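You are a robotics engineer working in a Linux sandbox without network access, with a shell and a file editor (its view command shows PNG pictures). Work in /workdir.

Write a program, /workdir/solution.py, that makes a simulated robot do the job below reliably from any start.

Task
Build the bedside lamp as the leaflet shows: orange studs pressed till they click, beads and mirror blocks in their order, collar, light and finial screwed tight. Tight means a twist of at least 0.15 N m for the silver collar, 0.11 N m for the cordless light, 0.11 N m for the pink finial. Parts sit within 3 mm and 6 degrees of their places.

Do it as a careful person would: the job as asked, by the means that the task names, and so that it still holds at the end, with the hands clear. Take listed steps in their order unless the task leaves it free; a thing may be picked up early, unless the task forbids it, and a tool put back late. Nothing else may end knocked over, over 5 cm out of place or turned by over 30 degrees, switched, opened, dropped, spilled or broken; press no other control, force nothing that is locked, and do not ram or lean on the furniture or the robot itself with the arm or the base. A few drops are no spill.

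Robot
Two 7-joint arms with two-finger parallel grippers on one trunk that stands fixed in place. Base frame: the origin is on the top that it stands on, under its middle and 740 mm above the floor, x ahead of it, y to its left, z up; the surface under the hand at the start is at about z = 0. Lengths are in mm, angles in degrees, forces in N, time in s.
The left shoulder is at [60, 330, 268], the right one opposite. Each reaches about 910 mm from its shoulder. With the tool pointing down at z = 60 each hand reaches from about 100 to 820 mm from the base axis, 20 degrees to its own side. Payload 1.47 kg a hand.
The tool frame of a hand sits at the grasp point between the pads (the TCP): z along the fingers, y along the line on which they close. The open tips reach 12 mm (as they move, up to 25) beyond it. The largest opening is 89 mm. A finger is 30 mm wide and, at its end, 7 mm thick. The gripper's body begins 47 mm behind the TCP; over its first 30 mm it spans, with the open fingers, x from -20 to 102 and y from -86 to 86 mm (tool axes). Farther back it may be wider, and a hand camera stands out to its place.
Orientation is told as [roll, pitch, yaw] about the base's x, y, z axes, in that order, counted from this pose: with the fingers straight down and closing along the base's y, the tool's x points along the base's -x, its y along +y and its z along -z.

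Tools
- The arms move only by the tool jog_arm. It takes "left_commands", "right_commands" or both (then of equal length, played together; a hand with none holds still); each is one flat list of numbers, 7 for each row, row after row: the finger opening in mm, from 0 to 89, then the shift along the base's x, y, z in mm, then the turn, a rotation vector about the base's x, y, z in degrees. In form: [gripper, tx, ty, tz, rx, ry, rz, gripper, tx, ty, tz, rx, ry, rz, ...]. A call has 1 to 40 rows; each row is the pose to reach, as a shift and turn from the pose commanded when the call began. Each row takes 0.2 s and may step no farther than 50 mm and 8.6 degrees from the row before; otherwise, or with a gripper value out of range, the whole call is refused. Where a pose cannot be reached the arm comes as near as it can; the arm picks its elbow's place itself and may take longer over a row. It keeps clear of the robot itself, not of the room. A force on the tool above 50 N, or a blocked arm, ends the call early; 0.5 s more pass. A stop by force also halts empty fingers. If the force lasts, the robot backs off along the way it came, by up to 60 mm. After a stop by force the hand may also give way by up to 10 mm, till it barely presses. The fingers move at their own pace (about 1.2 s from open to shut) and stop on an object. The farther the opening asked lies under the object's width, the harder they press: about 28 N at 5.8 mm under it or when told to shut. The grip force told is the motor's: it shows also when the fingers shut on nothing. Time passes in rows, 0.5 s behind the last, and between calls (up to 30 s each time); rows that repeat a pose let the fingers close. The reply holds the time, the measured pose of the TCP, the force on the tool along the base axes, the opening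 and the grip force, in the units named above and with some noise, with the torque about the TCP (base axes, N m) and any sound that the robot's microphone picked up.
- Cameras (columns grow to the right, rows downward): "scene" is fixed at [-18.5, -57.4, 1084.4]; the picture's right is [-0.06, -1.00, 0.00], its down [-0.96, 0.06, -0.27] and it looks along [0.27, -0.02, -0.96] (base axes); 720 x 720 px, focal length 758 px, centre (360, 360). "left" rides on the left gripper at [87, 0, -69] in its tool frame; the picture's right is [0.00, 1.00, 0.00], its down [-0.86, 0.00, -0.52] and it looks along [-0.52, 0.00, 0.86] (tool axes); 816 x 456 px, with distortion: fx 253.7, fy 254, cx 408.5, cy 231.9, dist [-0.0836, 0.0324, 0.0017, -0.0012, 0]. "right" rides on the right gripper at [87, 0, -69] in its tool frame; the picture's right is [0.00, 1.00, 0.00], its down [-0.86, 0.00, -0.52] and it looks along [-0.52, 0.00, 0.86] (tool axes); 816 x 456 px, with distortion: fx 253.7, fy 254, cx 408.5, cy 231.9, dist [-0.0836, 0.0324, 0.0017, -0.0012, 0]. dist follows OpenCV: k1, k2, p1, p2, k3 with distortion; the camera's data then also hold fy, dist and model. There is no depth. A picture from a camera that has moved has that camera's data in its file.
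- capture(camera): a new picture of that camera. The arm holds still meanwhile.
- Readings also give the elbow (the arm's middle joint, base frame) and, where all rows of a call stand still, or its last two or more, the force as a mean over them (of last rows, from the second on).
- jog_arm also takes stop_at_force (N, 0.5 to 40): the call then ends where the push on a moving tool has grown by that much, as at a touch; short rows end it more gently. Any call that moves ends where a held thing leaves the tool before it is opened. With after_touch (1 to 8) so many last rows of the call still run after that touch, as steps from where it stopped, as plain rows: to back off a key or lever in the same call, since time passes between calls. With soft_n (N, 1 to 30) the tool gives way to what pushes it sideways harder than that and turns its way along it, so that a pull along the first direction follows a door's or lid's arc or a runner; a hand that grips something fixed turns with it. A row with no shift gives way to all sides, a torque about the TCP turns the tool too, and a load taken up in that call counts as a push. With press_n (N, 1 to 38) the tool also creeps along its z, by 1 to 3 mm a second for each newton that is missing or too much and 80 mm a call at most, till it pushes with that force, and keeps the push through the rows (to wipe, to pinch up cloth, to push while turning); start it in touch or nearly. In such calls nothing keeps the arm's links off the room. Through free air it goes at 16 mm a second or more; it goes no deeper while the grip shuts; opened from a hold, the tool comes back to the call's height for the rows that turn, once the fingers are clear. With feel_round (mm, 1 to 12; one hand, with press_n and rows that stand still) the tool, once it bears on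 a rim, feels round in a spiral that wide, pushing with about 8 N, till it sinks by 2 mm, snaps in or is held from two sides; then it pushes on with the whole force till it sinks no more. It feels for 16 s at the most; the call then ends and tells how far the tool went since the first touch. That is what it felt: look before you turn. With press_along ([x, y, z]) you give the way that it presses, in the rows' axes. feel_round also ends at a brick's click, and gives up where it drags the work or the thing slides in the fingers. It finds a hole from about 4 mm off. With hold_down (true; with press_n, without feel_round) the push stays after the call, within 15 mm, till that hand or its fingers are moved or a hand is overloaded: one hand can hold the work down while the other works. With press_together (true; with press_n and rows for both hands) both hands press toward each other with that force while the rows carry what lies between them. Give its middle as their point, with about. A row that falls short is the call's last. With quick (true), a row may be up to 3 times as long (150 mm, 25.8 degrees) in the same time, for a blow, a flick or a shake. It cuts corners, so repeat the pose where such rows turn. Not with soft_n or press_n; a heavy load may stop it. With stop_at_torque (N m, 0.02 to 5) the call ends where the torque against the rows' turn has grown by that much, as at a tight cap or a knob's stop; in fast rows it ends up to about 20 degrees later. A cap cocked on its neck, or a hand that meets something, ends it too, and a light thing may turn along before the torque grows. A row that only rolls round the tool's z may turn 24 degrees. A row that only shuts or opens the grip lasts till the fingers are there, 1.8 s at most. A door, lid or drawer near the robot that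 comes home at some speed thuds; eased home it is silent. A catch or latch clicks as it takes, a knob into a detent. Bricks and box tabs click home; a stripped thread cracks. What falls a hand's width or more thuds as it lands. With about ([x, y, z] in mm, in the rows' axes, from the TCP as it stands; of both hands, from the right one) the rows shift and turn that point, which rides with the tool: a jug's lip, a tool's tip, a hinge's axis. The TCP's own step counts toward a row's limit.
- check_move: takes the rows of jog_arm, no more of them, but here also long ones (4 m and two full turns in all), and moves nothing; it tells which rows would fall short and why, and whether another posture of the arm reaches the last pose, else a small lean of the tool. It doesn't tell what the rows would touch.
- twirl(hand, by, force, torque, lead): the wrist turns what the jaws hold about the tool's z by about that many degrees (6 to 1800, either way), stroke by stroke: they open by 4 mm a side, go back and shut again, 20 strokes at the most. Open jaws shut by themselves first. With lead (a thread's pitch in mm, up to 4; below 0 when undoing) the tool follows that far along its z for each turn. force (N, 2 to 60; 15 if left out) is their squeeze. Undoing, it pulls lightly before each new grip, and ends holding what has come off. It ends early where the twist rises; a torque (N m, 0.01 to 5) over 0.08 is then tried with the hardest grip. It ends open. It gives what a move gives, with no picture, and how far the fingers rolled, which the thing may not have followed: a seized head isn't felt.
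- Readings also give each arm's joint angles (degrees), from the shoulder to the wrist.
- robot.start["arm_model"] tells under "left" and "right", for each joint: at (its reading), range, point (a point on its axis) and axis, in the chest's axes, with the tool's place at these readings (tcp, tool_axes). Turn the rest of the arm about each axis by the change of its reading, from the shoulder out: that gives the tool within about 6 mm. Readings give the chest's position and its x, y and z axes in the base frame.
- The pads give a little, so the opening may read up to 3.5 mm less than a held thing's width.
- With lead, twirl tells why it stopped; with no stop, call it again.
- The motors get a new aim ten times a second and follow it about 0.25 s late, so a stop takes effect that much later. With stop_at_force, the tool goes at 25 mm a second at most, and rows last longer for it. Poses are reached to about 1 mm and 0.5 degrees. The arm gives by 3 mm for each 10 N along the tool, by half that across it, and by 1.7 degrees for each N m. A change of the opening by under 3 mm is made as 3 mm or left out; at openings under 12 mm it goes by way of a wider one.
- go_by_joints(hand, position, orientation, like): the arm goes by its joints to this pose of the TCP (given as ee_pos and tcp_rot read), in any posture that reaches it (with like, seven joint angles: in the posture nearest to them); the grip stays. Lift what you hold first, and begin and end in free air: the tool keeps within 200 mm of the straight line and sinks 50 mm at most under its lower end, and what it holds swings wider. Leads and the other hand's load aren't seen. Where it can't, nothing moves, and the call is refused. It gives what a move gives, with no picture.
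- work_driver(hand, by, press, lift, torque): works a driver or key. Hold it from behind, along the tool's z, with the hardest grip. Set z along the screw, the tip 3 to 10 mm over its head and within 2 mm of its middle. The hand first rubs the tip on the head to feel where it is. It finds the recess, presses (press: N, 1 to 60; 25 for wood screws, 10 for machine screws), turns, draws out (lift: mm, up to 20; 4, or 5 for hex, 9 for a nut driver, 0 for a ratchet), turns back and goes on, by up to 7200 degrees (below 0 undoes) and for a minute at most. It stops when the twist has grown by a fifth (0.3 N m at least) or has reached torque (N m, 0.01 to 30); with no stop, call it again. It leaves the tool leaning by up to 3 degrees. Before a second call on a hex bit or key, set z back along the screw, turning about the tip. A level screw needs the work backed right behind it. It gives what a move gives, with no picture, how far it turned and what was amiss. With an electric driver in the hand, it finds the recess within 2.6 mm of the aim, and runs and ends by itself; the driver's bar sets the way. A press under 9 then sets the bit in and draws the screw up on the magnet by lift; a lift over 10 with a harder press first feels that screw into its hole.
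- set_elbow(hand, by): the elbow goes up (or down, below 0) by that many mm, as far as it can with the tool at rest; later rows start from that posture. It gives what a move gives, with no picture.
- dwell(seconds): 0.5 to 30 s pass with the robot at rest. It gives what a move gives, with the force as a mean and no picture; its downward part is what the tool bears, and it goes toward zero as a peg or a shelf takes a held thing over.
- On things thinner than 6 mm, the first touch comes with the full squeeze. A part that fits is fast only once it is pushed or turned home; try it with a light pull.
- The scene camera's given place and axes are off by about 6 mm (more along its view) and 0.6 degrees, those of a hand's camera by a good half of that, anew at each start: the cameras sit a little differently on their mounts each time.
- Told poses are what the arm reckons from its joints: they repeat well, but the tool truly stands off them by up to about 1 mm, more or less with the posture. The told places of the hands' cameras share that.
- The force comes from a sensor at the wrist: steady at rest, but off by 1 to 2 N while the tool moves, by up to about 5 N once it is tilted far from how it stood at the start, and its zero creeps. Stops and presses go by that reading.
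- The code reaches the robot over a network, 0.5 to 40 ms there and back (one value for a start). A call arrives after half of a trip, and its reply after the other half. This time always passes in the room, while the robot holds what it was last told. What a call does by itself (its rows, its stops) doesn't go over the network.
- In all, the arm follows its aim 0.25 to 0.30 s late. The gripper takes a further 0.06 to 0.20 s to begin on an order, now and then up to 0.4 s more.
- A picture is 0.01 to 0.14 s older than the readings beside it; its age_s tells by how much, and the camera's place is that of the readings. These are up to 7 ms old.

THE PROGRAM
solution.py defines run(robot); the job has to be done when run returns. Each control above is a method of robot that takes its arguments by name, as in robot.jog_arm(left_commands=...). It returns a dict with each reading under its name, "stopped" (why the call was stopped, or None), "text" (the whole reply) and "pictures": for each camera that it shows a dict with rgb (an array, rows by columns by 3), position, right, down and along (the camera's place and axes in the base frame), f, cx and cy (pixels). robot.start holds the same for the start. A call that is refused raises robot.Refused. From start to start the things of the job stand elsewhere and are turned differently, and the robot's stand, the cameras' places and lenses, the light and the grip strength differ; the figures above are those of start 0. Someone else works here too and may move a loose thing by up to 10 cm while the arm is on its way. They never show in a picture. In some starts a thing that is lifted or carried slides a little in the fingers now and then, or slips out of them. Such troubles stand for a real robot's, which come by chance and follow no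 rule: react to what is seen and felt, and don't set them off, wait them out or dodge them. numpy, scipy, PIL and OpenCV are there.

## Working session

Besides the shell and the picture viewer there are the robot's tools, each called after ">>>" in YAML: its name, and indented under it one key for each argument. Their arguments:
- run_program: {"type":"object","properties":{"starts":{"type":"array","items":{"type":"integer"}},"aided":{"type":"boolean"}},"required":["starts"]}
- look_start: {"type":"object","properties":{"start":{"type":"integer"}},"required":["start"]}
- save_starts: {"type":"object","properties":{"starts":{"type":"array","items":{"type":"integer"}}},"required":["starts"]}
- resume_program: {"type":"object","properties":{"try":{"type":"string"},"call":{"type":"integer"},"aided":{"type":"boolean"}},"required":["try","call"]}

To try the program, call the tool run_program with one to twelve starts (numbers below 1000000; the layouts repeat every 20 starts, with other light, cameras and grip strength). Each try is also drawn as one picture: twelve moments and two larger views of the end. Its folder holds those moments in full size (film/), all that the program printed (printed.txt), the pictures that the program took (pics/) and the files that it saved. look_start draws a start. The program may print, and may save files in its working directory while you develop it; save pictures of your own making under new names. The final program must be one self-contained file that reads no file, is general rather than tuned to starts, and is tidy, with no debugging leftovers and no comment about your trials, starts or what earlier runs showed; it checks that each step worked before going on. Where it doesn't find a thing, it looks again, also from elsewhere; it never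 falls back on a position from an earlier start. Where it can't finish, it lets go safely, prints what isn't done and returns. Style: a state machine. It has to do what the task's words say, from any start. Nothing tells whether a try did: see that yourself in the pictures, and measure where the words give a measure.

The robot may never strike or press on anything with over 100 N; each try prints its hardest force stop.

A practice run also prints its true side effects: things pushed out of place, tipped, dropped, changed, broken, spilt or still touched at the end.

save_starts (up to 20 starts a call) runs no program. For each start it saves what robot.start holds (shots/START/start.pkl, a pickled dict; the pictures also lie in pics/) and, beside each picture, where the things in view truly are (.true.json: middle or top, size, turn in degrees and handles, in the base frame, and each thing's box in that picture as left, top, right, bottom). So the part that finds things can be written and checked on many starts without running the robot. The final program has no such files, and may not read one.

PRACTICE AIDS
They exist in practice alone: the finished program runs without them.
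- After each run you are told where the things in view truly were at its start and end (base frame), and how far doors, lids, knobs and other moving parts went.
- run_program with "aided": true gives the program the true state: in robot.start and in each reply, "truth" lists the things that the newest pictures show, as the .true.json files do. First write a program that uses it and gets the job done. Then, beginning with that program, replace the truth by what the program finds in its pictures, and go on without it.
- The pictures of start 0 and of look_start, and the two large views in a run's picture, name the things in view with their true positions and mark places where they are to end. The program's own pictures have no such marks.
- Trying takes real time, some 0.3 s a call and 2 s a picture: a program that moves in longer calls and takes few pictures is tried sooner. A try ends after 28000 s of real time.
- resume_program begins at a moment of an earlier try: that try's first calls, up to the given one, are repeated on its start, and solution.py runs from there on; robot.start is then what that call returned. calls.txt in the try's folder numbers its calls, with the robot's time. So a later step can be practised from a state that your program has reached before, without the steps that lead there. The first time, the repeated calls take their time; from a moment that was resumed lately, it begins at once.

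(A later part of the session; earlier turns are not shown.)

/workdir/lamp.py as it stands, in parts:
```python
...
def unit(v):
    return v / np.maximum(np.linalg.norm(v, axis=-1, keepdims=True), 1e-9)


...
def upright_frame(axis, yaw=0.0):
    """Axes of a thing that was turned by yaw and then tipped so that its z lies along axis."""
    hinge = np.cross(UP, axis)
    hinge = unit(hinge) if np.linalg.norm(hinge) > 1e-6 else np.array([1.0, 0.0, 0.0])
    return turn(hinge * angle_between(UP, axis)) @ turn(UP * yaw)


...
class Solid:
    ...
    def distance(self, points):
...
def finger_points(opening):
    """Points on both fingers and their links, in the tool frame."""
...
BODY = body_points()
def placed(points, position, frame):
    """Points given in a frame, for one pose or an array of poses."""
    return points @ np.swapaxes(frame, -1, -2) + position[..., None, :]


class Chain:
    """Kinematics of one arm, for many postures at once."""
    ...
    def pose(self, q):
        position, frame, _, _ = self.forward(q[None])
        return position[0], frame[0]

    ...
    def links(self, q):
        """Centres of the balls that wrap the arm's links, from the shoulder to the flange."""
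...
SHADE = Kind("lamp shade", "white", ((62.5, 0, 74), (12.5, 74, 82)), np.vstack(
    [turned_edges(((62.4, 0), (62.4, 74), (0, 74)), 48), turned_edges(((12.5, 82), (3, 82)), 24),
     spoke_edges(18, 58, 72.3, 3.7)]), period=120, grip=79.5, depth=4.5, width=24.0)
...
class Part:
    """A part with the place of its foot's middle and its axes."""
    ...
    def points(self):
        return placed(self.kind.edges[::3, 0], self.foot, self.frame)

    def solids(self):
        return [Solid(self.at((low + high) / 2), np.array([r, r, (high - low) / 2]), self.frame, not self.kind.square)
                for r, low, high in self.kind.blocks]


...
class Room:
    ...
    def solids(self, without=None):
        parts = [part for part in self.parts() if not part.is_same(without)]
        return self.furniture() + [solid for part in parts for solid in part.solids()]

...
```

```bash
cd /workdir && sed -n 271,530p src/h_builder.py; cat src/z_dev.py; cat build.py; cat dev/shadedrop.py
```

```text
            arm.load = self.sight_load(arm.look())
        arm.rise()
        return self.carry if self.is_ready(arm.load) else self.set_down

    def set_down(self):
        """Puts the load on a free spot of the mat, to be looked at and taken anew."""
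        arm = self.arm
        approach = self.enter(set_downs(arm))
        arm.move(approach.position + UP * 25, approach.frame)
        self.sight_load(arm.look())  # DEV
        arm.jog(approach.position - UP * 1.5, approach.frame, pace=3.0, stop_at_force=4)
        if not arm.is_at(approach.position, approach.frame, 18.0):
            raise Setback("the way down to the mat is blocked")
        self.part = landed(arm.release())
        note('   set down', self.part.centre.round(), 'tilt', round(self.part.tilt))  # DEV
        self.room.loose.append(self.part)
        arm.rise()
        return self.choose

    # Fitting a part to the lamp

    def sight_lamp(self, view):
        """Brings the lamp's place up to date, by its base or, under the shade, by its top part."""
        room, whole = self.room, self.step.kind not in (SHADE, FINIAL)
        mark = room.on_base(Part(room.lamp, np.zeros(3), np.eye(3)) if whole else room.built[-1])
        before, fits = mark.foot, []
        for angle in (0, 8, -8, 16, -16) if whole else (0,):
            if all(fit.score < SURE_SCORE for fit in fits):
                fits.append(slide(Part(mark.kind, before, turn(UP * angle) @ mark.frame), [view], 6.0))
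                adjust([(fits[-1], [view], SLIDING)], (3, 2, 2))
                rate(fits[-1], [view])
        mark = max(fits, key=lambda fit: fit.score)
        audit('lamp', mark, [view], (mark.foot - before).round(1), len(fits))  # DEV
        if mark.score < LEAST_SCORE + 0.03 * (mark is not fits[0]):
            return False
        room.base.foot = room.base.foot + mark.foot - before
        if whole:
            room.base.frame = mark.frame
        return True

    def lose_lamp(self):
        self.arm.rise()
        self.room.base, self.room.last_seen = None, self.room.base.foot
        raise Setback("the lamp is not where it was")

    def over_place(self, height):
        """Where the TCP is when the load's foot stands this high over its place."""
        return self.room.place.at(height) - self.arm.frame @ self.arm.load.foot

    def height_left(self):
        return (self.arm.position - self.over_place(0))[2]

    def carry(self):
        """Brings the load right over its pin or post, watching both."""
        arm, step = self.arm, self.step
        approach = self.enter(fittings(arm))
        last, sighted = step.lead_in + 8, False
        for height in (last + 22, last) if self.height_left() > last + 40 else (last,):
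            view = arm.look()
            seen = self.sight_load(view)
            if (np.linalg.norm(seen.foot - arm.load.foot) > 2.5 + self.setbacks / 4
                    or seen.score < 0.45 * arm.load.score and self.setbacks < 2):
                self.report(f"the {step.kind.name} has slid in the fingers")
                return self.set_down
            if step.kind is not SHADE:
                view.cover(arm.held.points())
            sighted |= self.sight_lamp(view)
            if not sighted:
                self.lose_lamp()
            arm.move(self.over_place(height), approach.frame, stop_at_force=8)
        return self.set_stud if step.kind is STUD else self.start_thread if step.kind.twist else self.slide_on

    def set_stud(self):
        """Feels the stud onto its pin and presses as hard as the grip allows."""
        arm = self.arm
        self.room.clicks = 0
        arm.feel_down(STUD_PUSH, 3)
        note('    left %.1f off %.1f' % (self.height_left(), apart(arm.position, self.over_place(0))))  # DEV
        if not self.room.clicks and (self.height_left() > 4.5 or apart(arm.position, self.over_place(0)) > 5):
            raise Setback("the stud did not find its pin")
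        return self.let_go

    def press_stud(self):
        """Presses on a stud that has not clicked, with the shut fingers."""
        frames, over_stud = [hand_frame(yaw) for yaw in range(0, 360, 15)], self.room.place.at(STUD.height + 2)
        approach = self.enter(from_above(self.arms, over_stud, UP * tip_reach(0.0), frames, 0.0))
        arm, touch = self.arm, approach.position - UP * 2
        arm.set_opening(0)
        arm.move(touch + UP * 14, approach.frame)
        arm.jog(touch - UP * 4, pace=1.5, stop_at_force=4)
        note('    touch %.1f' % (arm.position - touch)[2])  # DEV
        if not arm.stopped:
            self.room.unchecked = False
            raise Setback("the stud is not on its pin")
        arm.press_for_click(HARDEST_PUSH)
        arm.rise(8)
        arm.set_opening(STUD.width + SPREAD)
        if not self.room.clicks:
            self.report("the stud did not click")
        return self.check

    def slide_on(self):
        """Feels the load onto the post, and lowers it as far as the hand can follow."""
        arm, step = self.arm, self.step
        lowest = 0 if self.room.lean else max(MAT_TOP + POST_TOP - POST_IN_HAND - self.over_place(0)[2], 0)
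        for _ in range(5):
            arm.jog(arm.position + UP * (lowest - self.height_left()), pace=1.5, stop_at_force=4)
            touch = self.height_left()
            if touch > lowest + 4:
                arm.feel_down(FEELING_PUSH, 4)
            note('    left %.1f lowest %.1f' % (self.height_left(), lowest))  # DEV
            if self.height_left() < lowest + 4:
                break
            if self.height_left() > max(touch - 3, step.lead_in - 8):
                raise Setback(f"the {step.kind.name} did not slide on")
        self.home = not step.kind.square or self.height_left() < 4
        return self.let_go

    def start_thread(self):
        """Sets the load on its thread; once that has caught, the load stands low and resists a pull."""
        arm, kind = self.arm, self.step.kind
        arm.jog(self.over_place(0), pace=1.2, stop_at_force=5)
        note('    left %.1f' % self.height_left())  # DEV
        if self.height_left() > kind.travel + 0.9:
            arm.feel_down(FEELING_PUSH, 3)
            note('    left %.1f' % self.height_left())  # DEV
            if self.height_left() > kind.travel + 0.9 and not arm.is_held_back():
                raise Setback(f"the {kind.name} did not find its thread")
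        return self.screw

    def screw(self):
        """Turns the part down its thread till the twist has risen to what holds it tight."""
        arm, kind, seat = self.arm, self.step.kind, self.over_place(0)[2]
        arm.relax()
        self.room.unchecked, arm.load, arm.opening = True, None, kind.width + SPREAD
        height = arm.position[2]
        for _ in range(5):
            lead = kind.pitch if height > seat else 0.0
            arm.call("twirl", hand=arm.side, by=720, force=25, torque=kind.twist, lead=lead)
            note('    rolled', arm.reply.get('fingers rolled'), arm.reply.get('strokes'))  # DEV
            advance = kind.pitch * arm.rolled / 360
            self.thread_left, height = self.thread_left - advance, max(height - advance, seat)
            if "torque asked" in (arm.stopped or ""):
                self.home, self.thread_left = self.thread_left < 0.7, 0.0
            if arm.stopped:
                break
            if abs(height - arm.position[2]) > 1.5:
                arm.nudge(UP * (height - arm.position[2]), stop_at_force=5)
        if not self.home:
            self.report(f"the {kind.name} may not be tight yet")
        arm.set_opening(kind.width + SPREAD)
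        return self.check

    def let_go(self):
        self.room.unchecked = True
        self.part = self.arm.release()
        return self.check

    def check(self):
        """Looks, from up to three sides, whether the step's part sits in its place."""
        room, kind, arm = self.room, self.step.kind, self.arm
        views, sighted, part = [], False, None
        while len(views) < 3 and not part:
            if views or room.lean or apart(arm.position, room.place.foot) > 30:
                views.append(self.look_at(room.place.at(kind.height * 0.8), 90, views, room.place))
            else:
                arm.rise(50 if kind is STUD else np.inf)
                views.append(arm.look())
            sighted = sighted or self.sight_lamp(views[-1])
            part = room.locate_fitted(views)
        if not (part or sighted):
            self.lose_lamp()
        if not part and (kind.large or not self.searched):
            self.searched, room.last_seen, room.unchecked = True, room.place.foot, not kind.large
            self.report(f"the {kind.name} does not show in its place")
            return self.search
        released, self.part = self.part, part or room.place
        askew = kind.square and (abs(self.askew(released)) > 2.5 or abs(self.askew(self.part)) > 10)
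        if askew and self.home and self.setbacks < 10:
            self.home = False
            self.report(f"the {kind.name} stands askew")
        if not (room.clicks if kind is STUD else self.home):
            return self.press_stud if kind is STUD and self.setbacks % 3 < 2 else self.take_hold
        room.built.append(Part(kind, self.step.place, room.base.frame.T @ self.part.frame))
        self.begin_step()
        return self.choose

    def askew(self, block):
        return wrap(block.yaw - self.room.base.yaw, 90)

    def take_hold(self):
        """Grips the part where it should sit: to feel it there, to turn a block square or to try a snap or thread."""
        room, kind = self.room, self.step.kind
        correction = np.clip(self.askew(self.part), -MOST_SQUARING, MOST_SQUARING) * kind.square
        place = Part(kind, room.place.at(kind.travel), turn(-UP * correction) @ self.part.frame)
        approach = self.hover(grip for grip in grips(self.arms, place) if not (kind is STUD or kind.twist)
                              or can_fit(place.seen_from(grip.position, grip.frame), room))
        if not self.close_on(place, approach.position, approach.frame):
            room.unchecked = False
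            raise Setback(f"the {kind.name} is not on the lamp")
        if kind.twist:
            return self.screw
        if kind is STUD:
            room.clicks = 1      # if it holds and does not pop, it has clicked unheard
            return self.let_go if self.arm.is_held_back() and room.clicks else self.set_stud
        self.home = True
        return self.let_go

    # Setbacks and the end

    def sits_on_lamp(self):
        """Whether the load is on its pin, post or thread, where the hand must not pull at it."""
        arm, step = self.arm, self.step
        if self.room.base is None or arm.load.kind is not step.kind or apart(arm.position, self.over_place(0)) >= 6:
            return False
        sunk = step.lead_in - self.height_left()
        return sunk > 6 or sunk > -4 and arm.is_held_back()

    def recover(self):
        """Gets the hand free and up, and starts over on the step."""
        room, arm = self.room, self.arm
        if arm.load and self.sits_on_lamp():
            return self.let_go
        if room.base and room.last_seen is not None and apart(room.last_seen, room.place.foot) < 12:
            room.unchecked = True
        arm.stand()
        arm.rise()
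        return self.choose if room.base or room.loose or room.built or arm.load else self.survey

    def finish(self):
        for self.arm in self.arms:
            self.arm.park()
        print("The lamp is built.")

    def give_up(self):
        """Lets go of what is held, takes the hands away and tells what is left to do."""
        for self.arm in self.arms:
            with suppress(*TROUBLES):
                if self.arm.load and self.sits_on_lamp():
                    self.let_go()
                elif self.arm.load:
                    self.set_down()
            with suppress(*TROUBLES):
                self.arm.park()
        left = [step.kind.name for step in LEAFLET[len(self.room.built):]]
        print("Not done:", ", ".join(left or ["taking the hands clear"]) + ".")


def run(robot):
    LampBuilder(robot).run()
    dump()  # DEV
import sys, pickle, time, traceback  # DEV
np.set_printoptions(precision=1, suppress=True, linewidth=200)  # DEV
TRACE, LOG, T0 = [], [], time.time()  # DEV
def note(*words):  # DEV
    if not TRACE: TRACE.append(open('trace.txt', 'w', buffering=1))  # DEV
    print(*words, file=TRACE[0])  # DEV
def trace(arm, control, arguments):  # DEV
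    extra = {k: v for k, v in arguments.items() if not k.endswith('commands') and k not in ('hand', 'position', 'orientation', 'like')}  # DEV
    rpy = Rotation.from_matrix(arm.frame @ TOOL_DOWN).as_euler('xyz', degrees=True)  # DEV
    note('      .', arm.side[0], control[:5], extra or '', np.round(arm.position, 1), np.round(rpy).astype(int), 'F', np.round(arm.force).astype(int), 'w', arm.width, np.round(arm.joints).astype(int) if control[0] == 'g' else '', (arm.stopped or '')[:130].replace('stopped in row', 'row'), arm.reply.get('heard') or '', [l.split(':')[1] for l in arm.reply['text'].splitlines() if 'first touch:' in l] or '')  # DEV
def record(arm, view, reply):  # DEV
    view.truth, view.number = reply.get('truth') or [], len(LOG)  # DEV
    pic = dict(reply['pictures'][arm.side]); pic['rgb'] = cv2.imencode('.png', pic['rgb'], [cv2.IMWRITE_PNG_COMPRESSION, 3])[1]  # DEV
    pose = lambda p: (p.kind.name, p.foot.copy(), p.frame.copy()) if p else None  # DEV
    entry = dict(tag=sys._getframe(2).f_code.co_name, side=arm.side, pic=pic, position=arm.position, frame=arm.frame, width=arm.width, truth=view.truth, load=pose(arm.load), mount=(arm.mount.place, arm.mount.axes, arm.mount.error.copy()), base=pose(arm.room.base), built=len(arm.room.built), loose=[pose(p) for p in arm.room.loose])  # DEV
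    LOG.append(0); pickle.dump(entry, open('views.pks', 'ab'))  # DEV
def truth_of(part, views):  # DEV
    things = [t for v in views for t in v.truth if t['name'].split()[-1] == part.kind.name.split()[-1] and t['name'][:3] == part.kind.name[:3]]  # DEV
    return min(things[::-1], key=lambda t: round(np.linalg.norm(t['centre'] - part.at(part.kind.height / 2)))) if things else None  # DEV
def audit(tag, part, views, *more):  # DEV
    t = truth_of(part, views)  # DEV
    against = ('err', part.at(part.kind.height / 2) - t['centre'], 'true tilt', t['tilt'], 'yaw', t['yaw'], t['foot_top_z']) if t else ()  # DEV
    note('   ', tag, '#%d' % views[-1].number, part.kind.name, part.foot, 'tilt %d yaw %d score %.2f' % (part.tilt, part.yaw, part.score), *more, *against)  # DEV
def in_hand(arm, view, part):  # DEV
    held = arm.held; t = truth_of(held, [view])  # DEV
    off = (t['centre'] - held.at(held.kind.height / 2)) @ arm.frame if t else None  # DEV
    note('    in hand #%d' % view.number, part.kind.name, 'score %.2f -> %.2f' % (held.score, part.score), 'seen', ((part.foot - held.foot) @ arm.frame)[:2], 'true', off, 'tilt', t and (t['tilt'], round(held.tilt)))  # DEV
def dump():  # DEV
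    print('real time', round(time.time() - T0), 'pictures', len(LOG))  # DEV
import sys,glob
final='final' in sys.argv
extra=[a for a in sys.argv[1:] if a.endswith('.py')]
files=sorted(glob.glob('/workdir/src/*.py'))
out=''.join(open(f).read() for f in files)
if final: out=''.join(l for l in out.splitlines(True) if not l.rstrip().endswith('# DEV')).rstrip()+'\n'
open('/workdir/lamp.py','w').write(out) if not final else None
for f in extra: out+='\n'+open(f).read()
if 'lib' not in sys.argv: open('/workdir/solution.py','w').write(out)
print(out.count('\n'),'lines')
import os
START=int(os.getcwd().split('start')[-1]) if 'start' in os.getcwd() else 0
LEAFLET=LEAFLET[11:14]+LEAFLET[:11]+LEAFLET[14:]
LAMPS=[LAMPS[0]]*16
RNG=np.random.default_rng(START)
OFFS=[[6,25,100,55],[12,45,4,75],[20,90,8,115],[35,5,65,15]][START%4]
STATE=dict(armed=True)
CAP=5200
MOST_SETBACKS=8
_choose=LampBuilder.choose
def choose(self):
    room=self.room
    if time.time()-T0>CAP: print('TIME CAP'); return self.give_up
    if len(room.built)>=3:
        print('shade on'); note('SHADE ON')
        if not OFFS: return self.finish
        self.part=room.on_base(room.built.pop()); room.loose.append(self.part); STATE['armed']=True
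    return _choose(self)
LampBuilder.choose=choose
_carry=LampBuilder.carry
def carry(self):
    arm=self.arm
    if self.step.kind is SHADE and STATE['armed'] and OFFS:
        STATE['armed']=False; off=OFFS.pop(0); self.enter(fittings(arm))
        way=heading(RNG.uniform(0,360)); arm.move(arm.position+way*off)
        speed=heading(RNG.uniform(0,360))*RNG.uniform(0,6)
        note('DROP',off,way,speed); print('drop',off)
        rows=np.array([[34 if i<3 else 0,*(speed*min(i+1,4)),0,0,0] for i in range(9)])
        arm.robot.jog_arm(**{arm.side+'_commands':rows.ravel().tolist()}); arm.robot.dwell(seconds=2)
        t=[t for t in arm.robot.capture(camera='scene').get('truth') or [] if 'shade' in t['name']]
        note('FELL',[(t['centre'],t['tilt']) for t in t]); print('fell',[(np.round(t['centre']-self.room.base.foot*[1,1,0]),t['tilt']) for t in t])
        arm.stand(); arm.stand()
    return _carry(self)
LampBuilder.carry=carry
```

```bash
cd /workdir && cat tr.sh; ls runs | tail -30; grep -n "cannot rise" runs/022_start100/trace.txt | head -3; n=$(grep -n "cannot rise" runs/022_start100/trace.txt | head -1 | cut -d: -f1); sed -n "$((n-22)),$((n+8))p" runs/022_start100/trace.txt | cut -c1-230
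```

```text
#!/bin/bash
# tr.sh run from_regex to_regex
grep -v "^      \.\|^    survey\|^    search\|STATE choose\|STATE recover" runs/$1/trace.txt | sed -E 's/^ +[^ ]*.*(joints allow[^|]*\|)//; s/\| chest position.*//; s/ true tilt/ T/; s/setbacks/sb/; s/mirror |orange |silver |cordless |lamp base //' | cut -c1-${2:-170}
020_start46
020_start50
020_start53
020_start56
020_start72
020_start75
021_start80
021_start81
021_start82
021_start83
021_start84
021_start85
021_start86
021_start87
021_start88
021_start89
021_start90
021_start91
022_start100
022_start101
022_start102
022_start103
022_start104
022_start105
022_start106
022_start107
022_start108
022_start109
022_start111
022_start114
334:SETBACK the left hand cannot rise
338:SETBACK the left hand cannot rise
342:SETBACK the left hand cannot rise
    found #61 lamp shade [363.9 -65.6 156.4] tilt 52 yaw 65 score 0.60 err [ 0.1 -0.4 -0.7] true tilt 54 yaw -161.0 [103.0, 261.0]
STATE choose 2 sb 1 t 2967 643
STATE examine 2 sb 1 t 2967 643
      . r go_by  [418.4 -34.3 335.2] [  0   0 -80] F [ 0 -1  0] w 88.8 [ 33  -3   6 103   0  80 -60]   
      . r jog_a  [419.2 -34.  333.7] [  0   0 -80] F [0 0 0] w 88.8    
      . r go_by  [459.1 -33.9 316.9] [  0 -20 180] F [ 0 -1  0] w 88.8 [ 32  19   0  77  10 101  32]   
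      . r jog_a  [453.1 -34.5 297.4] [  0 -20 180] F [0 0 1] w 88.8    
    examine #63 lamp shade [364.1 -66.3 156.6] tilt 53 yaw 65 score 0.60 [(53, 724), (53, 724), (53, 723), (0, -84), (0, -98)] err [ 0.3 -0.5 -0.8] true tilt 54 yaw -161.0 [103.0, 261.0]
STATE pick 2 sb 1 t 3047 679
      . r jog_a  [459.7 -34.8 317.5] [  0 -20 180] F [-1  0  0] w 88.8    
      . r go_by  [ 475.8 -416.   389.4] [ -4  -9 156] F [0 0 1] w 88.8 [-10  -2  -5  91   5  99  10]   
      . r go_by  [ 230.  -629.6  429.5] [  0   0 130] F [0 0 0] w 88.8 [-62 -22   1 105   0  97 -11]   
      . l go_by  [510.5 413.5 391.8] [ 22  12 134] F [1 1 1] w 88.8 [-25  10   4  78  19 108 -66]   
      . l go_by  [509.7  20.5 315.6] [ 0 50 30] F [0 0 0] w 88.8 [  14   42    6   51   37  117 -122]   
      . l jog_a  [461.  -9. 248.] [ 0 50 31] F [1 0 0] w 37.6    
   grip [ 5.  -0.  20.4] [-0.1  0.  -1. ] opening 38.0 cost 8.0
    hover #64 lamp shade [364.1 -66.2 156.6] tilt 53 yaw 65 score 0.58 [0.  0.1 0. ] err [ 0.3 -0.4 -0.8] true tilt 54 yaw -161.0 [103.0, 261.0]
      . l jog_a {'stop_at_force': 10} [434.7 -24.4 213.6] [ 0 50 31] F [1 1 1] w 37.6    
      . l jog_a  [434.7 -24.4 213.6] [ 0 50 31] F [1 1 1] w 23.6    
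    in hand #65 lamp shade score 0.58 -> 0.56 seen [-0.3  0.7] true [ 0.7  0.6 -0.5] tilt (54, 53)
      . l jog_a  [510.   20.2 315.9] [ 0 50 31] F [0 1 0] w 23.6    
      . l jog_a  [509.6  21.1 374.4] [ 0 50 31] F [1 1 0] w 23.6    
SETBACK the left hand cannot rise
STATE recover 2 sb 2 t 3104 700
      . l jog_a  [509.6  21.  374.3] [ 0 50 31] F [0 0 0] w 23.6    
      . l jog_a  [509.6  20.9 375. ] [ 0 50 31] F [1 0 0] w 23.6    
SETBACK the left hand cannot rise
STATE recover 2 sb 3 t 3109 701
      . l jog_a  [509.6  20.9 374.9] [ 0 50 31] F [1 0 0] w 23.6    
      . l jog_a  [508.9  20.8 376.6] [ 0 50 31] F [1 0 0] w 23.6    
SETBACK the left hand cannot rise
```

```bash
cd /workdir && for s in 101 114; do n=$(grep -n "cannot rise" runs/022_start$s/trace.txt | head -1 | cut -d: -f1); sed -n "$((n-14)),$((n+3))p" runs/022_start$s/trace.txt | cut -c1-230; echo ------; done; n=$(grep -n "stopped on its way" runs/022_start102/trace.txt | head -1 | cut -d: -f1); sed -n "$((n-22)),$((n+8))p" runs/022_start102/trace.txt | cut -c1-260
```

```text
      . l jog_a  [399.5  57.7 338.9] [  0   0 120] F [0 0 0] w 88.7    
      . l go_by  [418.9  91.3 316.4] [   0  -20 -120] F [0 0 0] w 88.7 [ 23  -9   0 114  20  78  79]   
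      . l jog_a  [416.4  86.8 302.6] [   0  -20 -120] F [ 0  0 -1] w 88.7    
    examine #45 lamp shade [340.   53.8 155.6] tilt 48 yaw 35 score 0.63 [(48, 802), (48, 802), (53, 127), (0, -30), (0, -57)] err [-0.4 -0.3 -0.2] true tilt 49 yaw 173.0 [105.0, 261.0]
STATE pick 2 sb 2 t 2575 550
      . l jog_a  [419.3  91.4 316.4] [   0  -20 -120] F [ 0 -1 -1] w 88.7    
      . l go_by  [471.8  61.6 316.9] [ 0 40  4] F [1 0 0] w 88.7 [  20   38    5   52   18  125 -145]   
      . l jog_a  [436.5  60.9 263.4] [ 0 40  4] F [ 1 -1 -1] w 38.4    
   grip [ 0.  -0.  21.8] [-0.1 -0.  -1. ] opening 38.0 cost 15.9
    hover #46 lamp shade [340.2  54.2 155.6] tilt 48 yaw 35 score 0.52 [0.2 0.4 0. ] err [-0.2  0.2 -0.2] true tilt 49 yaw 173.0 [105.0, 261.0]
      . l jog_a {'stop_at_force': 10} [413.8  58.2 224.9] [ 0 40  3] F [1 0 0] w 38.4    
      . l jog_a  [413.9  58.2 224.9] [ 0 40  3] F [1 0 0] w 23.6    
      . l jog_a  [472.7  61.5 316.5] [ 0 40  3] F [ 1  0 -1] w 23.6    
      . l jog_a  [471.6  62.7 365.1] [ 0 40  4] F [ 1  0 -1] w 23.6    
SETBACK the left hand cannot rise
STATE recover 2 sb 3 t 2632 568
      . l jog_a  [471.8  62.3 364.6] [ 0 40  4] F [ 1  0 -1] w 23.6    
      . l jog_a  [471.1  63.3 366.5] [ 0 40  4] F [ 1  0 -1] w 23.6    
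------
      . l go_by  [391.4  53.5 316.7] [  0 -20  20] F [0 0 0] w 88.8 [  47  -16    2  122  -20   68 -104]   
      . l jog_a  [397.2  55.3 302.6] [  0 -20  20] F [0 0 0] w 88.8    
    examine #67 lamp shade [419.1 119.8 150.5] tilt 42 yaw -58 score 0.53 [(43, 588), (42, 538), (42, 537), (43, 536), (0, -122)] err [-0.1 -0.5 -1.3] true tilt 44 yaw -157.0 [100.0, 264.0]
STATE pick 2 sb 1 t 2858 655
      . l jog_a  [391.7  53.6 316.8] [  0 -20  20] F [ 0  0 -1] w 88.8    
      . l go_by  [440.8  -3.2 316.4] [  0 -40 100] F [-1  0 -1] w 88.8 [ 53  42  -2  45 -21 127 -37]   
      . l jog_a  [435.3  30.2 263.5] [  0 -40 100] F [-1  0 -1] w 37.7    
   grip [ 0.   0.  20.4] [ 0. -0. -1.] opening 38.0 cost 5.3
    hover #68 lamp shade [419.1 120.7 150.5] tilt 42 yaw -58 score 0.48 [-0.   0.9  0. ] err [-0.1  0.4 -1.3] true tilt 44 yaw -157.0 [100.0, 264.0]
      . l jog_a {'stop_at_force': 10} [430.4  55.1 224.5] [  0 -40 100] F [-1  0  0] w 37.7    
      . l jog_a  [431.9  54.5 225.8] [  0 -40 100] F [ 2 -1  1] w 22.4    
    in hand #69 lamp shade score 0.48 -> 0.51 seen [-0.2 -0.1] true [-0.5  1.1 -1.3] tilt (44, 43)
      . l jog_a  [440.6  -1.6 315.7] [  0 -40 100] F [-1  0 -1] w 22.4    
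      . l jog_a  [439.8  -1.1 347.4] [  0 -40 100] F [-1  0 -1] w 22.4    
SETBACK the left hand cannot rise
STATE recover 2 sb 2 t 2917 670
      . l jog_a  [440.1  -1.1 347.2] [  0 -40 100] F [-1  0 -1] w 22.4    
      . l jog_a  [440.2  -1.1 348. ] [  0 -40 100] F [-1  0 -1] w 22.4    
------
      . r go_by  [ 459.3 -360.4  418.4] [  1   0 155] F [0 0 0] w 88.9 [ -8 -12   4  99   0  94  20]   
      . r go_by  [ 231.5 -629.7  430.3] [  0   0 130] F [0 0 0] w 88.9 [-62 -22   2 105   0  97 -11]   
      . l go_by  [308.6 176.8 316.7] [  0 -20 180] F [0 0 0] w 88.9 [ 27 -21  -2 122   8  97  25]   
      . l jog_a  [261.6 176.6 188. ] [  0 -20 180] F [0 0 1] w 88.9    
      . l jog_a  [308.1 175.7 316.2] [  0 -20 180] F [0 0 1] w 88.9    
      . l go_by  [216.8 176.1 311.9] [  0   0 -80] F [0 0 1] w 88.9 [ 40 -52   3 144   2  89 142]   
      . l jog_a  [217.6 176.2 165.9] [  0   0 -80] F [0 0 1] w 88.9    
    examine #109 lamp shade [219.2 177.   70.5] tilt 89 yaw -10 score 0.51 [(89, 454), (89, 441), (93, 316), (93, 312), (0, -327)] err [ 0.1 -2.2 -0.1] true tilt 90 yaw 166.0 [-2.0, 144.0]
STATE pick 2 sb 1 t 4280 1066
      . l jog_a  [217.5 176.9 312.5] [  0   0 -80] F [0 0 1] w 88.9    
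      . l go_by  [216.9 176.3 372.3] [  0   0 -80] F [0 0 0] w 88.9 [ 37 -49   4 132   3  97 139]   
      . l go_by  [243.9 277.9 313.8] [ 0 60 76] F [0 0 1] w 88.9 [ -32  -34   -5  146   36  115 -137]   
      . l jog_a  [244.6 277.6 119.4] [ 0 60 76] F [0 0 1] w 37.7    
   grip [ 9.   0.  22.9] [-0.5  0.  -0.9] opening 38.0 cost 20.2
    hover #110 lamp shade [219.5 181.1  70.5] tilt 89 yaw -10 score 0.50 [0.3 4.1 0. ] err [ 0.3  1.9 -0.1] true tilt 90 yaw 166.0 [-2.0, 144.0]
      . l jog_a {'stop_at_force': 10} [243.8 281.5  75.7] [ 0 60 76] F [0 0 1] w 37.7    
      . l jog_a  [243.9 281.5  75.8] [ 0 60 76] F [0 0 1] w 23.1    
      . l jog_a  [243.7 282.  354.9] [ 0 60 76] F [0 0 0] w 23.1    
STATE set_down 2 sb 1 t 4327 1087
      . l go_by  [243.9 281.6 485.4] [ 0 60 76] F [0 0 0] w 23.1 [ -29  -32   -8  119   46  134 -118]   
      . l go_by  [416.3 174.  460.2] [-4 16 30] F [0 0 0] w 23.1 [  17   -5   -2   84   14  110 -132]   
      . l go_by  [452.1  -4.  479.8] [-3 -7  1] F [0 0 0] w 23.1 [  43    9   -2   66   -2   98 -138] stopped (left hand): the force on the tool passed its limit at 50 N (the readings are from after the stop); the commanded pose is   
   travel failed the left arm stopped on its way
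      . l go_by  [ 366.7 -220.1  391.2] [  0 -30   0] F [0 0 0] w 22.9 [  71   23    0   67  -28   81 -107]   
      . l jog_a  [ 364.7 -219.3  139.5] [  0 -30   0] F [0 0 0] w 22.9    
    in hand #111 lamp shade score 0.50 -> 0.29 seen [-0.6  0.6] true [0.9 0.6 2. ] tilt (2, 1)
      . l jog_a {'stop_at_force': 4} [ 366.8 -221.5  117.4] [  0 -30   0] F [0 0 1] w 22.4  row 11 (left hand): the force on the tool changed by as much as was asked; the commanded pose now lies on the row's lin  
      . l jog_a  [ 366.8 -221.5  117.4] [  0 -30   0] F [0 0 0] w 38.5    
   set down [ 371. -221.   47.] tilt 0
      . l jog_a  [ 366.3 -222.4  317.7] [  0 -30   0] F [0 0 1] w 38.5    
STATE choose 2 sb 1 t 4386 1108
```

```bash
cd /workdir && ls runs/022_start102 | head; grep -n "50 N" runs/022_start102/calls.txt | head -3; grep -n -i "force" runs/022_start102/printed.txt | head; ls runs/022_start102/film | head -20; grep -c . runs/022_start102/calls.txt; grep -n "go_by" runs/022_start102/calls.txt | awk -F'[ :]+' '{print}' | tail -22 | cut -c1-220
```

```text
calls.txt
film
film.png
pics
printed.txt
solution.py
trace.txt
views.pks
00_0s.png
01_27s.png
02_57s.png
03_79s.png
04_135s.png
05_255s.png
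06_401s.png
07_517s.png
08_641s.png
09_769s.png
10_950s.png
11_1161s.png
590
512:512 1001.0 s go_by_joints
516:516 1006.3 s go_by_joints
520:520 1013.0 s go_by_joints
524:524 1018.0 s go_by_joints
528:528 1051.6 s go_by_joints
529:529 1054.2 s go_by_joints
530:530 1057.5 s go_by_joints
535:535 1064.7 s go_by_joints
540:540 1072.7 s go_by_joints
541:541 1078.8 s go_by_joints
548:548 1093.6 s go_by_joints
549:549 1096.0 s go_by_joints
550:550 1097.4 s go_by_joints
551:551 1099.6 s go_by_joints
558:558 1111.2 s go_by_joints
559:559 1113.3 s go_by_joints
560:560 1116.4 s go_by_joints
565:565 1122.8 s go_by_joints
570:570 1130.8 s go_by_joints
578:578 1140.7 s go_by_joints
589:589 1158.9 s go_by_joints
590:590 1161.4 s go_by_joints
```

```bash
cd /workdir && grep -l "passed its limit" runs/0[12]*/trace.txt | tr '\n' ' '; echo; grep -h "passed its limit" runs/01[89]*/trace.txt runs/02*/trace.txt | cut -c1-200; echo; grep -h "examine #" runs/01[89]*/trace.txt runs/02*/trace.txt | grep "light" | sed -E 's/.*tilt ([0-9]+) yaw (-?[0-9]+) score ([0-9.]+).*err (\[[^]]*\]).*/\1 \3 \4/' | sort -k2 -n | head -40
```

```text
runs/015_start7/trace.txt runs/016_start20/trace.txt runs/016_start21/trace.txt runs/016_start27/trace.txt runs/016_start31/trace.txt runs/016_start32/trace.txt runs/016_start33/trace.txt runs/016_start37/trace.txt runs/016_start38/trace.txt runs/022_start102/trace.txt 
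      . l go_by  [452.1  -4.  479.8] [-3 -7  1] F [0 0 0] w 23.1 [  43    9   -2   66   -2   98 -138] stopped (left hand): the force on the tool passed its limit at 50 N (the readings are from after t

90 0.20 [  53.4  -32.  -200.1]
0 0.26 [  34.8 -766.7 -330.5]
90 0.26 [  36.  -754.7 -346.1]
0 0.29 [ 0.3  1.3 -0.5]
90 0.29 [  72.4 -737.  -346.1]
90 0.30 [  64.7 -746.8 -346.1]
90 0.30 [ 1.6  0.2 -0.1]
89 0.34 [ 1.  -0.7 -0.1]
90 0.34 [-0.2  0.2 -0.1]
89 0.35 [ 0.2 -0.6  1.9]
90 0.35 [-0.  -0.3 -0.1]
89 0.37 [-1.1 -0.3  1.9]
89 0.39 [ 0.8 -0.7 -0.1]
90 0.40 [-0.  -0.3  1.9]
90 0.40 [0.7 0.  1.9]
89 0.41 [ 0.7 -1.   1.9]
90 0.41 [-0.5  0.1 -0.1]
90 0.41 [-1.   0.7 -0.1]
90 0.41 [0.4 0.6 1.9]
0 0.42 [-0.4  0.  -0.5]
90 0.42 [ 0.1  0.3 -0.1]
0 0.43 [ 0.2  0.1 -0.5]
90 0.43 [-0.1  0.2 -0.1]
90 0.43 [-0.4  0.4 -0.1]
89 0.44 [0.3 0.4 1.9]
90 0.44 [-0.1 -0.4  1.9]
90 0.44 [-0.4 -0.3  1.9]
90 0.44 [-0.5 -0.1  1.9]
90 0.44 [0.  0.6 1.9]
90 0.45 [-0.6 -0.  -0.1]
90 0.45 [-0.8 -0.5  1.9]
0 0.46 [ 0.4  0.3 -0.5]
0 0.46 [-0.4  0.2 -0.5]
0 0.46 [-0.7  0.5 -0.5]
89 0.46 [-0.3 -0.3 -0.1]
90 0.46 [-0.6  0.4  1.9]
90 0.46 [-0.7  0.2 -0.1]
0 0.47 [ 0.2 -0.4 -0.5]
0 0.47 [ 0.4  0.6 -0.5]
0 0.47 [ 1.3 -0.  -0.5]
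```

```bash
cd /workdir && cat > /tmp/q.py <<'E'
import sys; sys.path.insert(0,'/workdir')
import pickle, numpy as np
from lamp import *
st=pickle.load(open('/workdir/shots/2/start.pkl','rb'))
ch=Chain(st['arm_model']['left'],np.array(st['chest position']))
load=Part(SHADE,np.zeros(3),upright_frame(unit(np.array([-0.5,0,-0.87]))))
load.foot=np.array([9,0,22.9])-load.axis*79.5
a=np.array([17,-5,-2,84,14,110,-132.]); b=np.array([71,23,0,67,-28,81,-107.])
for s in np.linspace(0,1,9):
    q=a+(b-a)*s; p,f=ch.pose(q); pts=placed(load.points(),p,f)
    balls=ch.links(q[None])[0]
    print(s,p.round(),pts.min(0).round(),pts.max(0).round(), 'to links',round(min(np.linalg.norm(pts-c,axis=1).min()-r for c,r in zip(balls,Chain.LINK_RADII))))
print(min(s.distance(BODY).min() for s in load.solids()), min(s.distance(finger_points(24)).min() for s in load.solids()[:1]))
E
export OMP_NUM_THREADS=1 OPENBLAS_NUM_THREADS=1; python3 build.py lib; python3 /tmp/q.py; grep -h "examine #" runs/01[89]*/trace.txt runs/02*/trace.txt | sed -E 's/.*examine #[0-9]+ ([a-z]+ [a-z]+) .*tilt ([0-9]+) yaw (-?[0-9]+) score ([0-9.]+).*err (\[[^]]*\]).*/\4 \1 \2 \5/' | sort -n | awk '$1<0.42' | head -70
```

```text
1929 lines
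0.0 [414. 171. 458.] [304.  75. 338.] [448. 218. 479.] to links 115
0.125 [431. 138. 445.] [322.  49. 323.] [467. 190. 460.] to links 115
0.25 [443.  99. 433.] [338.  17. 310.] [482. 155. 443.] to links 115
0.375 [451.  55. 423.] [349. -19. 300.] [494. 114. 426.] to links 115
0.5 [452.   6. 414.] [356. -62. 293.] [500.  67. 411.] to links 115
0.625 [445. -47. 407.] [ 357. -111.  288.] [498.  16. 397.] to links 115
0.75 [ 429. -103.  400.] [ 349. -165.  285.] [487. -39. 384.] to links 115
0.875 [ 402. -162.  395.] [ 332. -223.  284.] [464. -97. 374.] to links 115
1.0 [ 364. -220.  390.] [ 305. -282.  285.] [ 430. -157.  368.] to links 115
58.63001654675088 0.2622739332355408
0.05 black bead 24 [-87.7 -26.3   5.2]
0.07 lamp shade 0 [-158.5  -27.8  -28. ]
0.08 lamp shade 0 [ -431.5 -1875.7   719. ]
0.13 mirror block 29 [-223.9 -390.3  -42.4]
0.14 lamp shade 0 [331.5  -1.6 -31. ]
0.15 lamp shade 0 [ -18.9 -123.5  -16. ]
0.15 lamp shade 0 [ -2.9   2.  -21. ]
0.15 lamp shade 0 [ 307. -101.  -31.]
0.15 mirror block 25 [-233.1 -389.8  -39.5]
0.16 lamp shade 0 [ -4.3  -4.  -18. ]
0.16 mirror block 30 [-177.9 -457.2  -42.3]
0.18 lamp shade 0 [  0.7 -10.  -25. ]
0.18 lamp shade 0 [ -2.7 -10.8 -25. ]
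0.18 lamp shade 0 [ -3.2   4.5 -16. ]
0.18 mirror block 89 [-190.7 -271.4  -35.2]
0.18 mirror block 90 [ -58.9 -450.2  -35.2]
0.19 mirror block 25 [-124.7 -442.2  -31.7]
0.19 mirror block 28 [ -49.2 -445.5  -39.8]
0.20 cordless light 90 [  53.4  -32.  -200.1]
0.22 lamp shade 0 [  3.5   4.8 -16. ]
0.24 lamp shade 0 [  1.6   3.  -16. ]
0.24 lamp shade 0 [ -4.6  -1.2 -18. ]
0.24 lamp shade 0 [-6.1 -4.4  4. ]
0.24 mirror block 90 [-21.7  29.4 -13.2]
0.26 cordless light 0 [  34.8 -766.7 -330.5]
0.26 cordless light 90 [  36.  -754.7 -346.1]
0.26 lamp shade 0 [  6.8   3.5 -18. ]
0.26 lamp shade 0 [  6.8   4.4 -18. ]
0.26 lamp shade 0 [ -1.5  -7.  -16. ]
0.28 lamp shade 0 [ -1.5  -4.5 -16. ]
0.28 mirror block 0 [ 105.3 -441.   -45. ]
0.29 cordless light 0 [ 0.3  1.3 -0.5]
0.29 cordless light 90 [  72.4 -737.  -346.1]
0.29 lamp shade 0 [ -1.4   4.3 -16. ]
0.30 cordless light 90 [  64.7 -746.8 -346.1]
0.30 cordless light 90 [ 1.6  0.2 -0.1]
0.30 silver collar 31 [ -59.  -322.1    5.3]
0.32 lamp shade 108 [313.9 151.   -8.5]
0.33 silver collar 90 [-0.2  0.6  1.3]
0.34 cordless light 89 [ 1.  -0.7 -0.1]
0.34 cordless light 90 [-0.2  0.2 -0.1]
0.34 silver collar 89 [  60.3 -169.    -8.7]
0.35 cordless light 89 [ 0.2 -0.6  1.9]
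0.35 cordless light 90 [-0.  -0.3 -0.1]
0.35 lamp shade 85 [ 6.1  9.1 -7.5]
0.37 cordless light 89 [-1.1 -0.3  1.9]
0.37 silver collar 90 [ 0.5 -1.1  1.3]
0.37 silver collar 90 [-0.2  0.6  1.3]
0.37 silver collar 90 [0.1 0.4 1.3]
0.37 silver collar 90 [0.9 0.8 1.3]
0.38 pink finial 90 [ 0.7 -0.  -0. ]
0.39 cordless light 89 [ 0.8 -0.7 -0.1]
0.39 orange stud 89 [ 1.2 -0.1  0.6]
0.39 silver collar 149 [ 0.9 -0.  -1.1]
0.40 cordless light 90 [-0.  -0.3  1.9]
0.40 cordless light 90 [0.7 0.  1.9]
0.40 lamp shade 1 [1.5 0.7 6.7]
0.40 lamp shade 88 [ 3.8  5.3 -1.6]
0.40 silver collar 0 [-0.3  0.7  0. ]
0.40 silver collar 0 [0.2 0.4 0. ]
0.40 silver collar 90 [ 0.2 -0.5  1.3]
0.41 cordless light 89 [ 0.7 -1.   1.9]
0.41 cordless light 90 [-0.5  0.1 -0.1]
0.41 cordless light 90 [-1.   0.7 -0.1]
0.41 cordless light 90 [0.4 0.6 1.9]
0.41 orange stud 89 [0.6 0.1 0.6]
0.41 silver collar 0 [ 0.3  0.9 -0. ]
0.41 silver collar 0 [-0.2 -0.3  0. ]
0.41 silver collar 133 [  52.6 -159.6  -10.3]
0.41 silver collar 90 [ 1.1 -1.   1.3]
```

View /workdir/runs/022_start102/film/11_1161s.png

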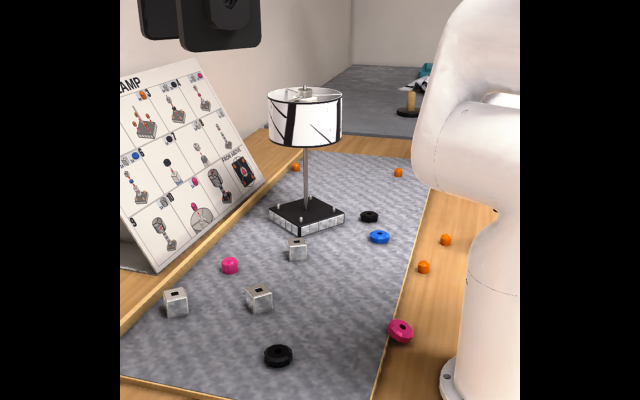

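```bash
cd /workdir && cat > /tmp/q.py <<'E'
import cv2, numpy as np, glob
ims=[cv2.resize(cv2.imread(glob.glob(f'/workdir/shots/{s}/pics/*scene.png')[0]),(360,360),interpolation=cv2.INTER_AREA) for s in range(20)]
for s,im in enumerate(ims): cv2.putText(im,str(s),(5,350),0,0.8,(0,0,255),2)
cv2.imwrite('/workdir/pics/m.png',np.vstack([np.hstack([im[:250] for im in ims[i:i+5]]) for i in range(0,20,5)]))
E
python3 /tmp/q.py
```

```text
(no output)
```

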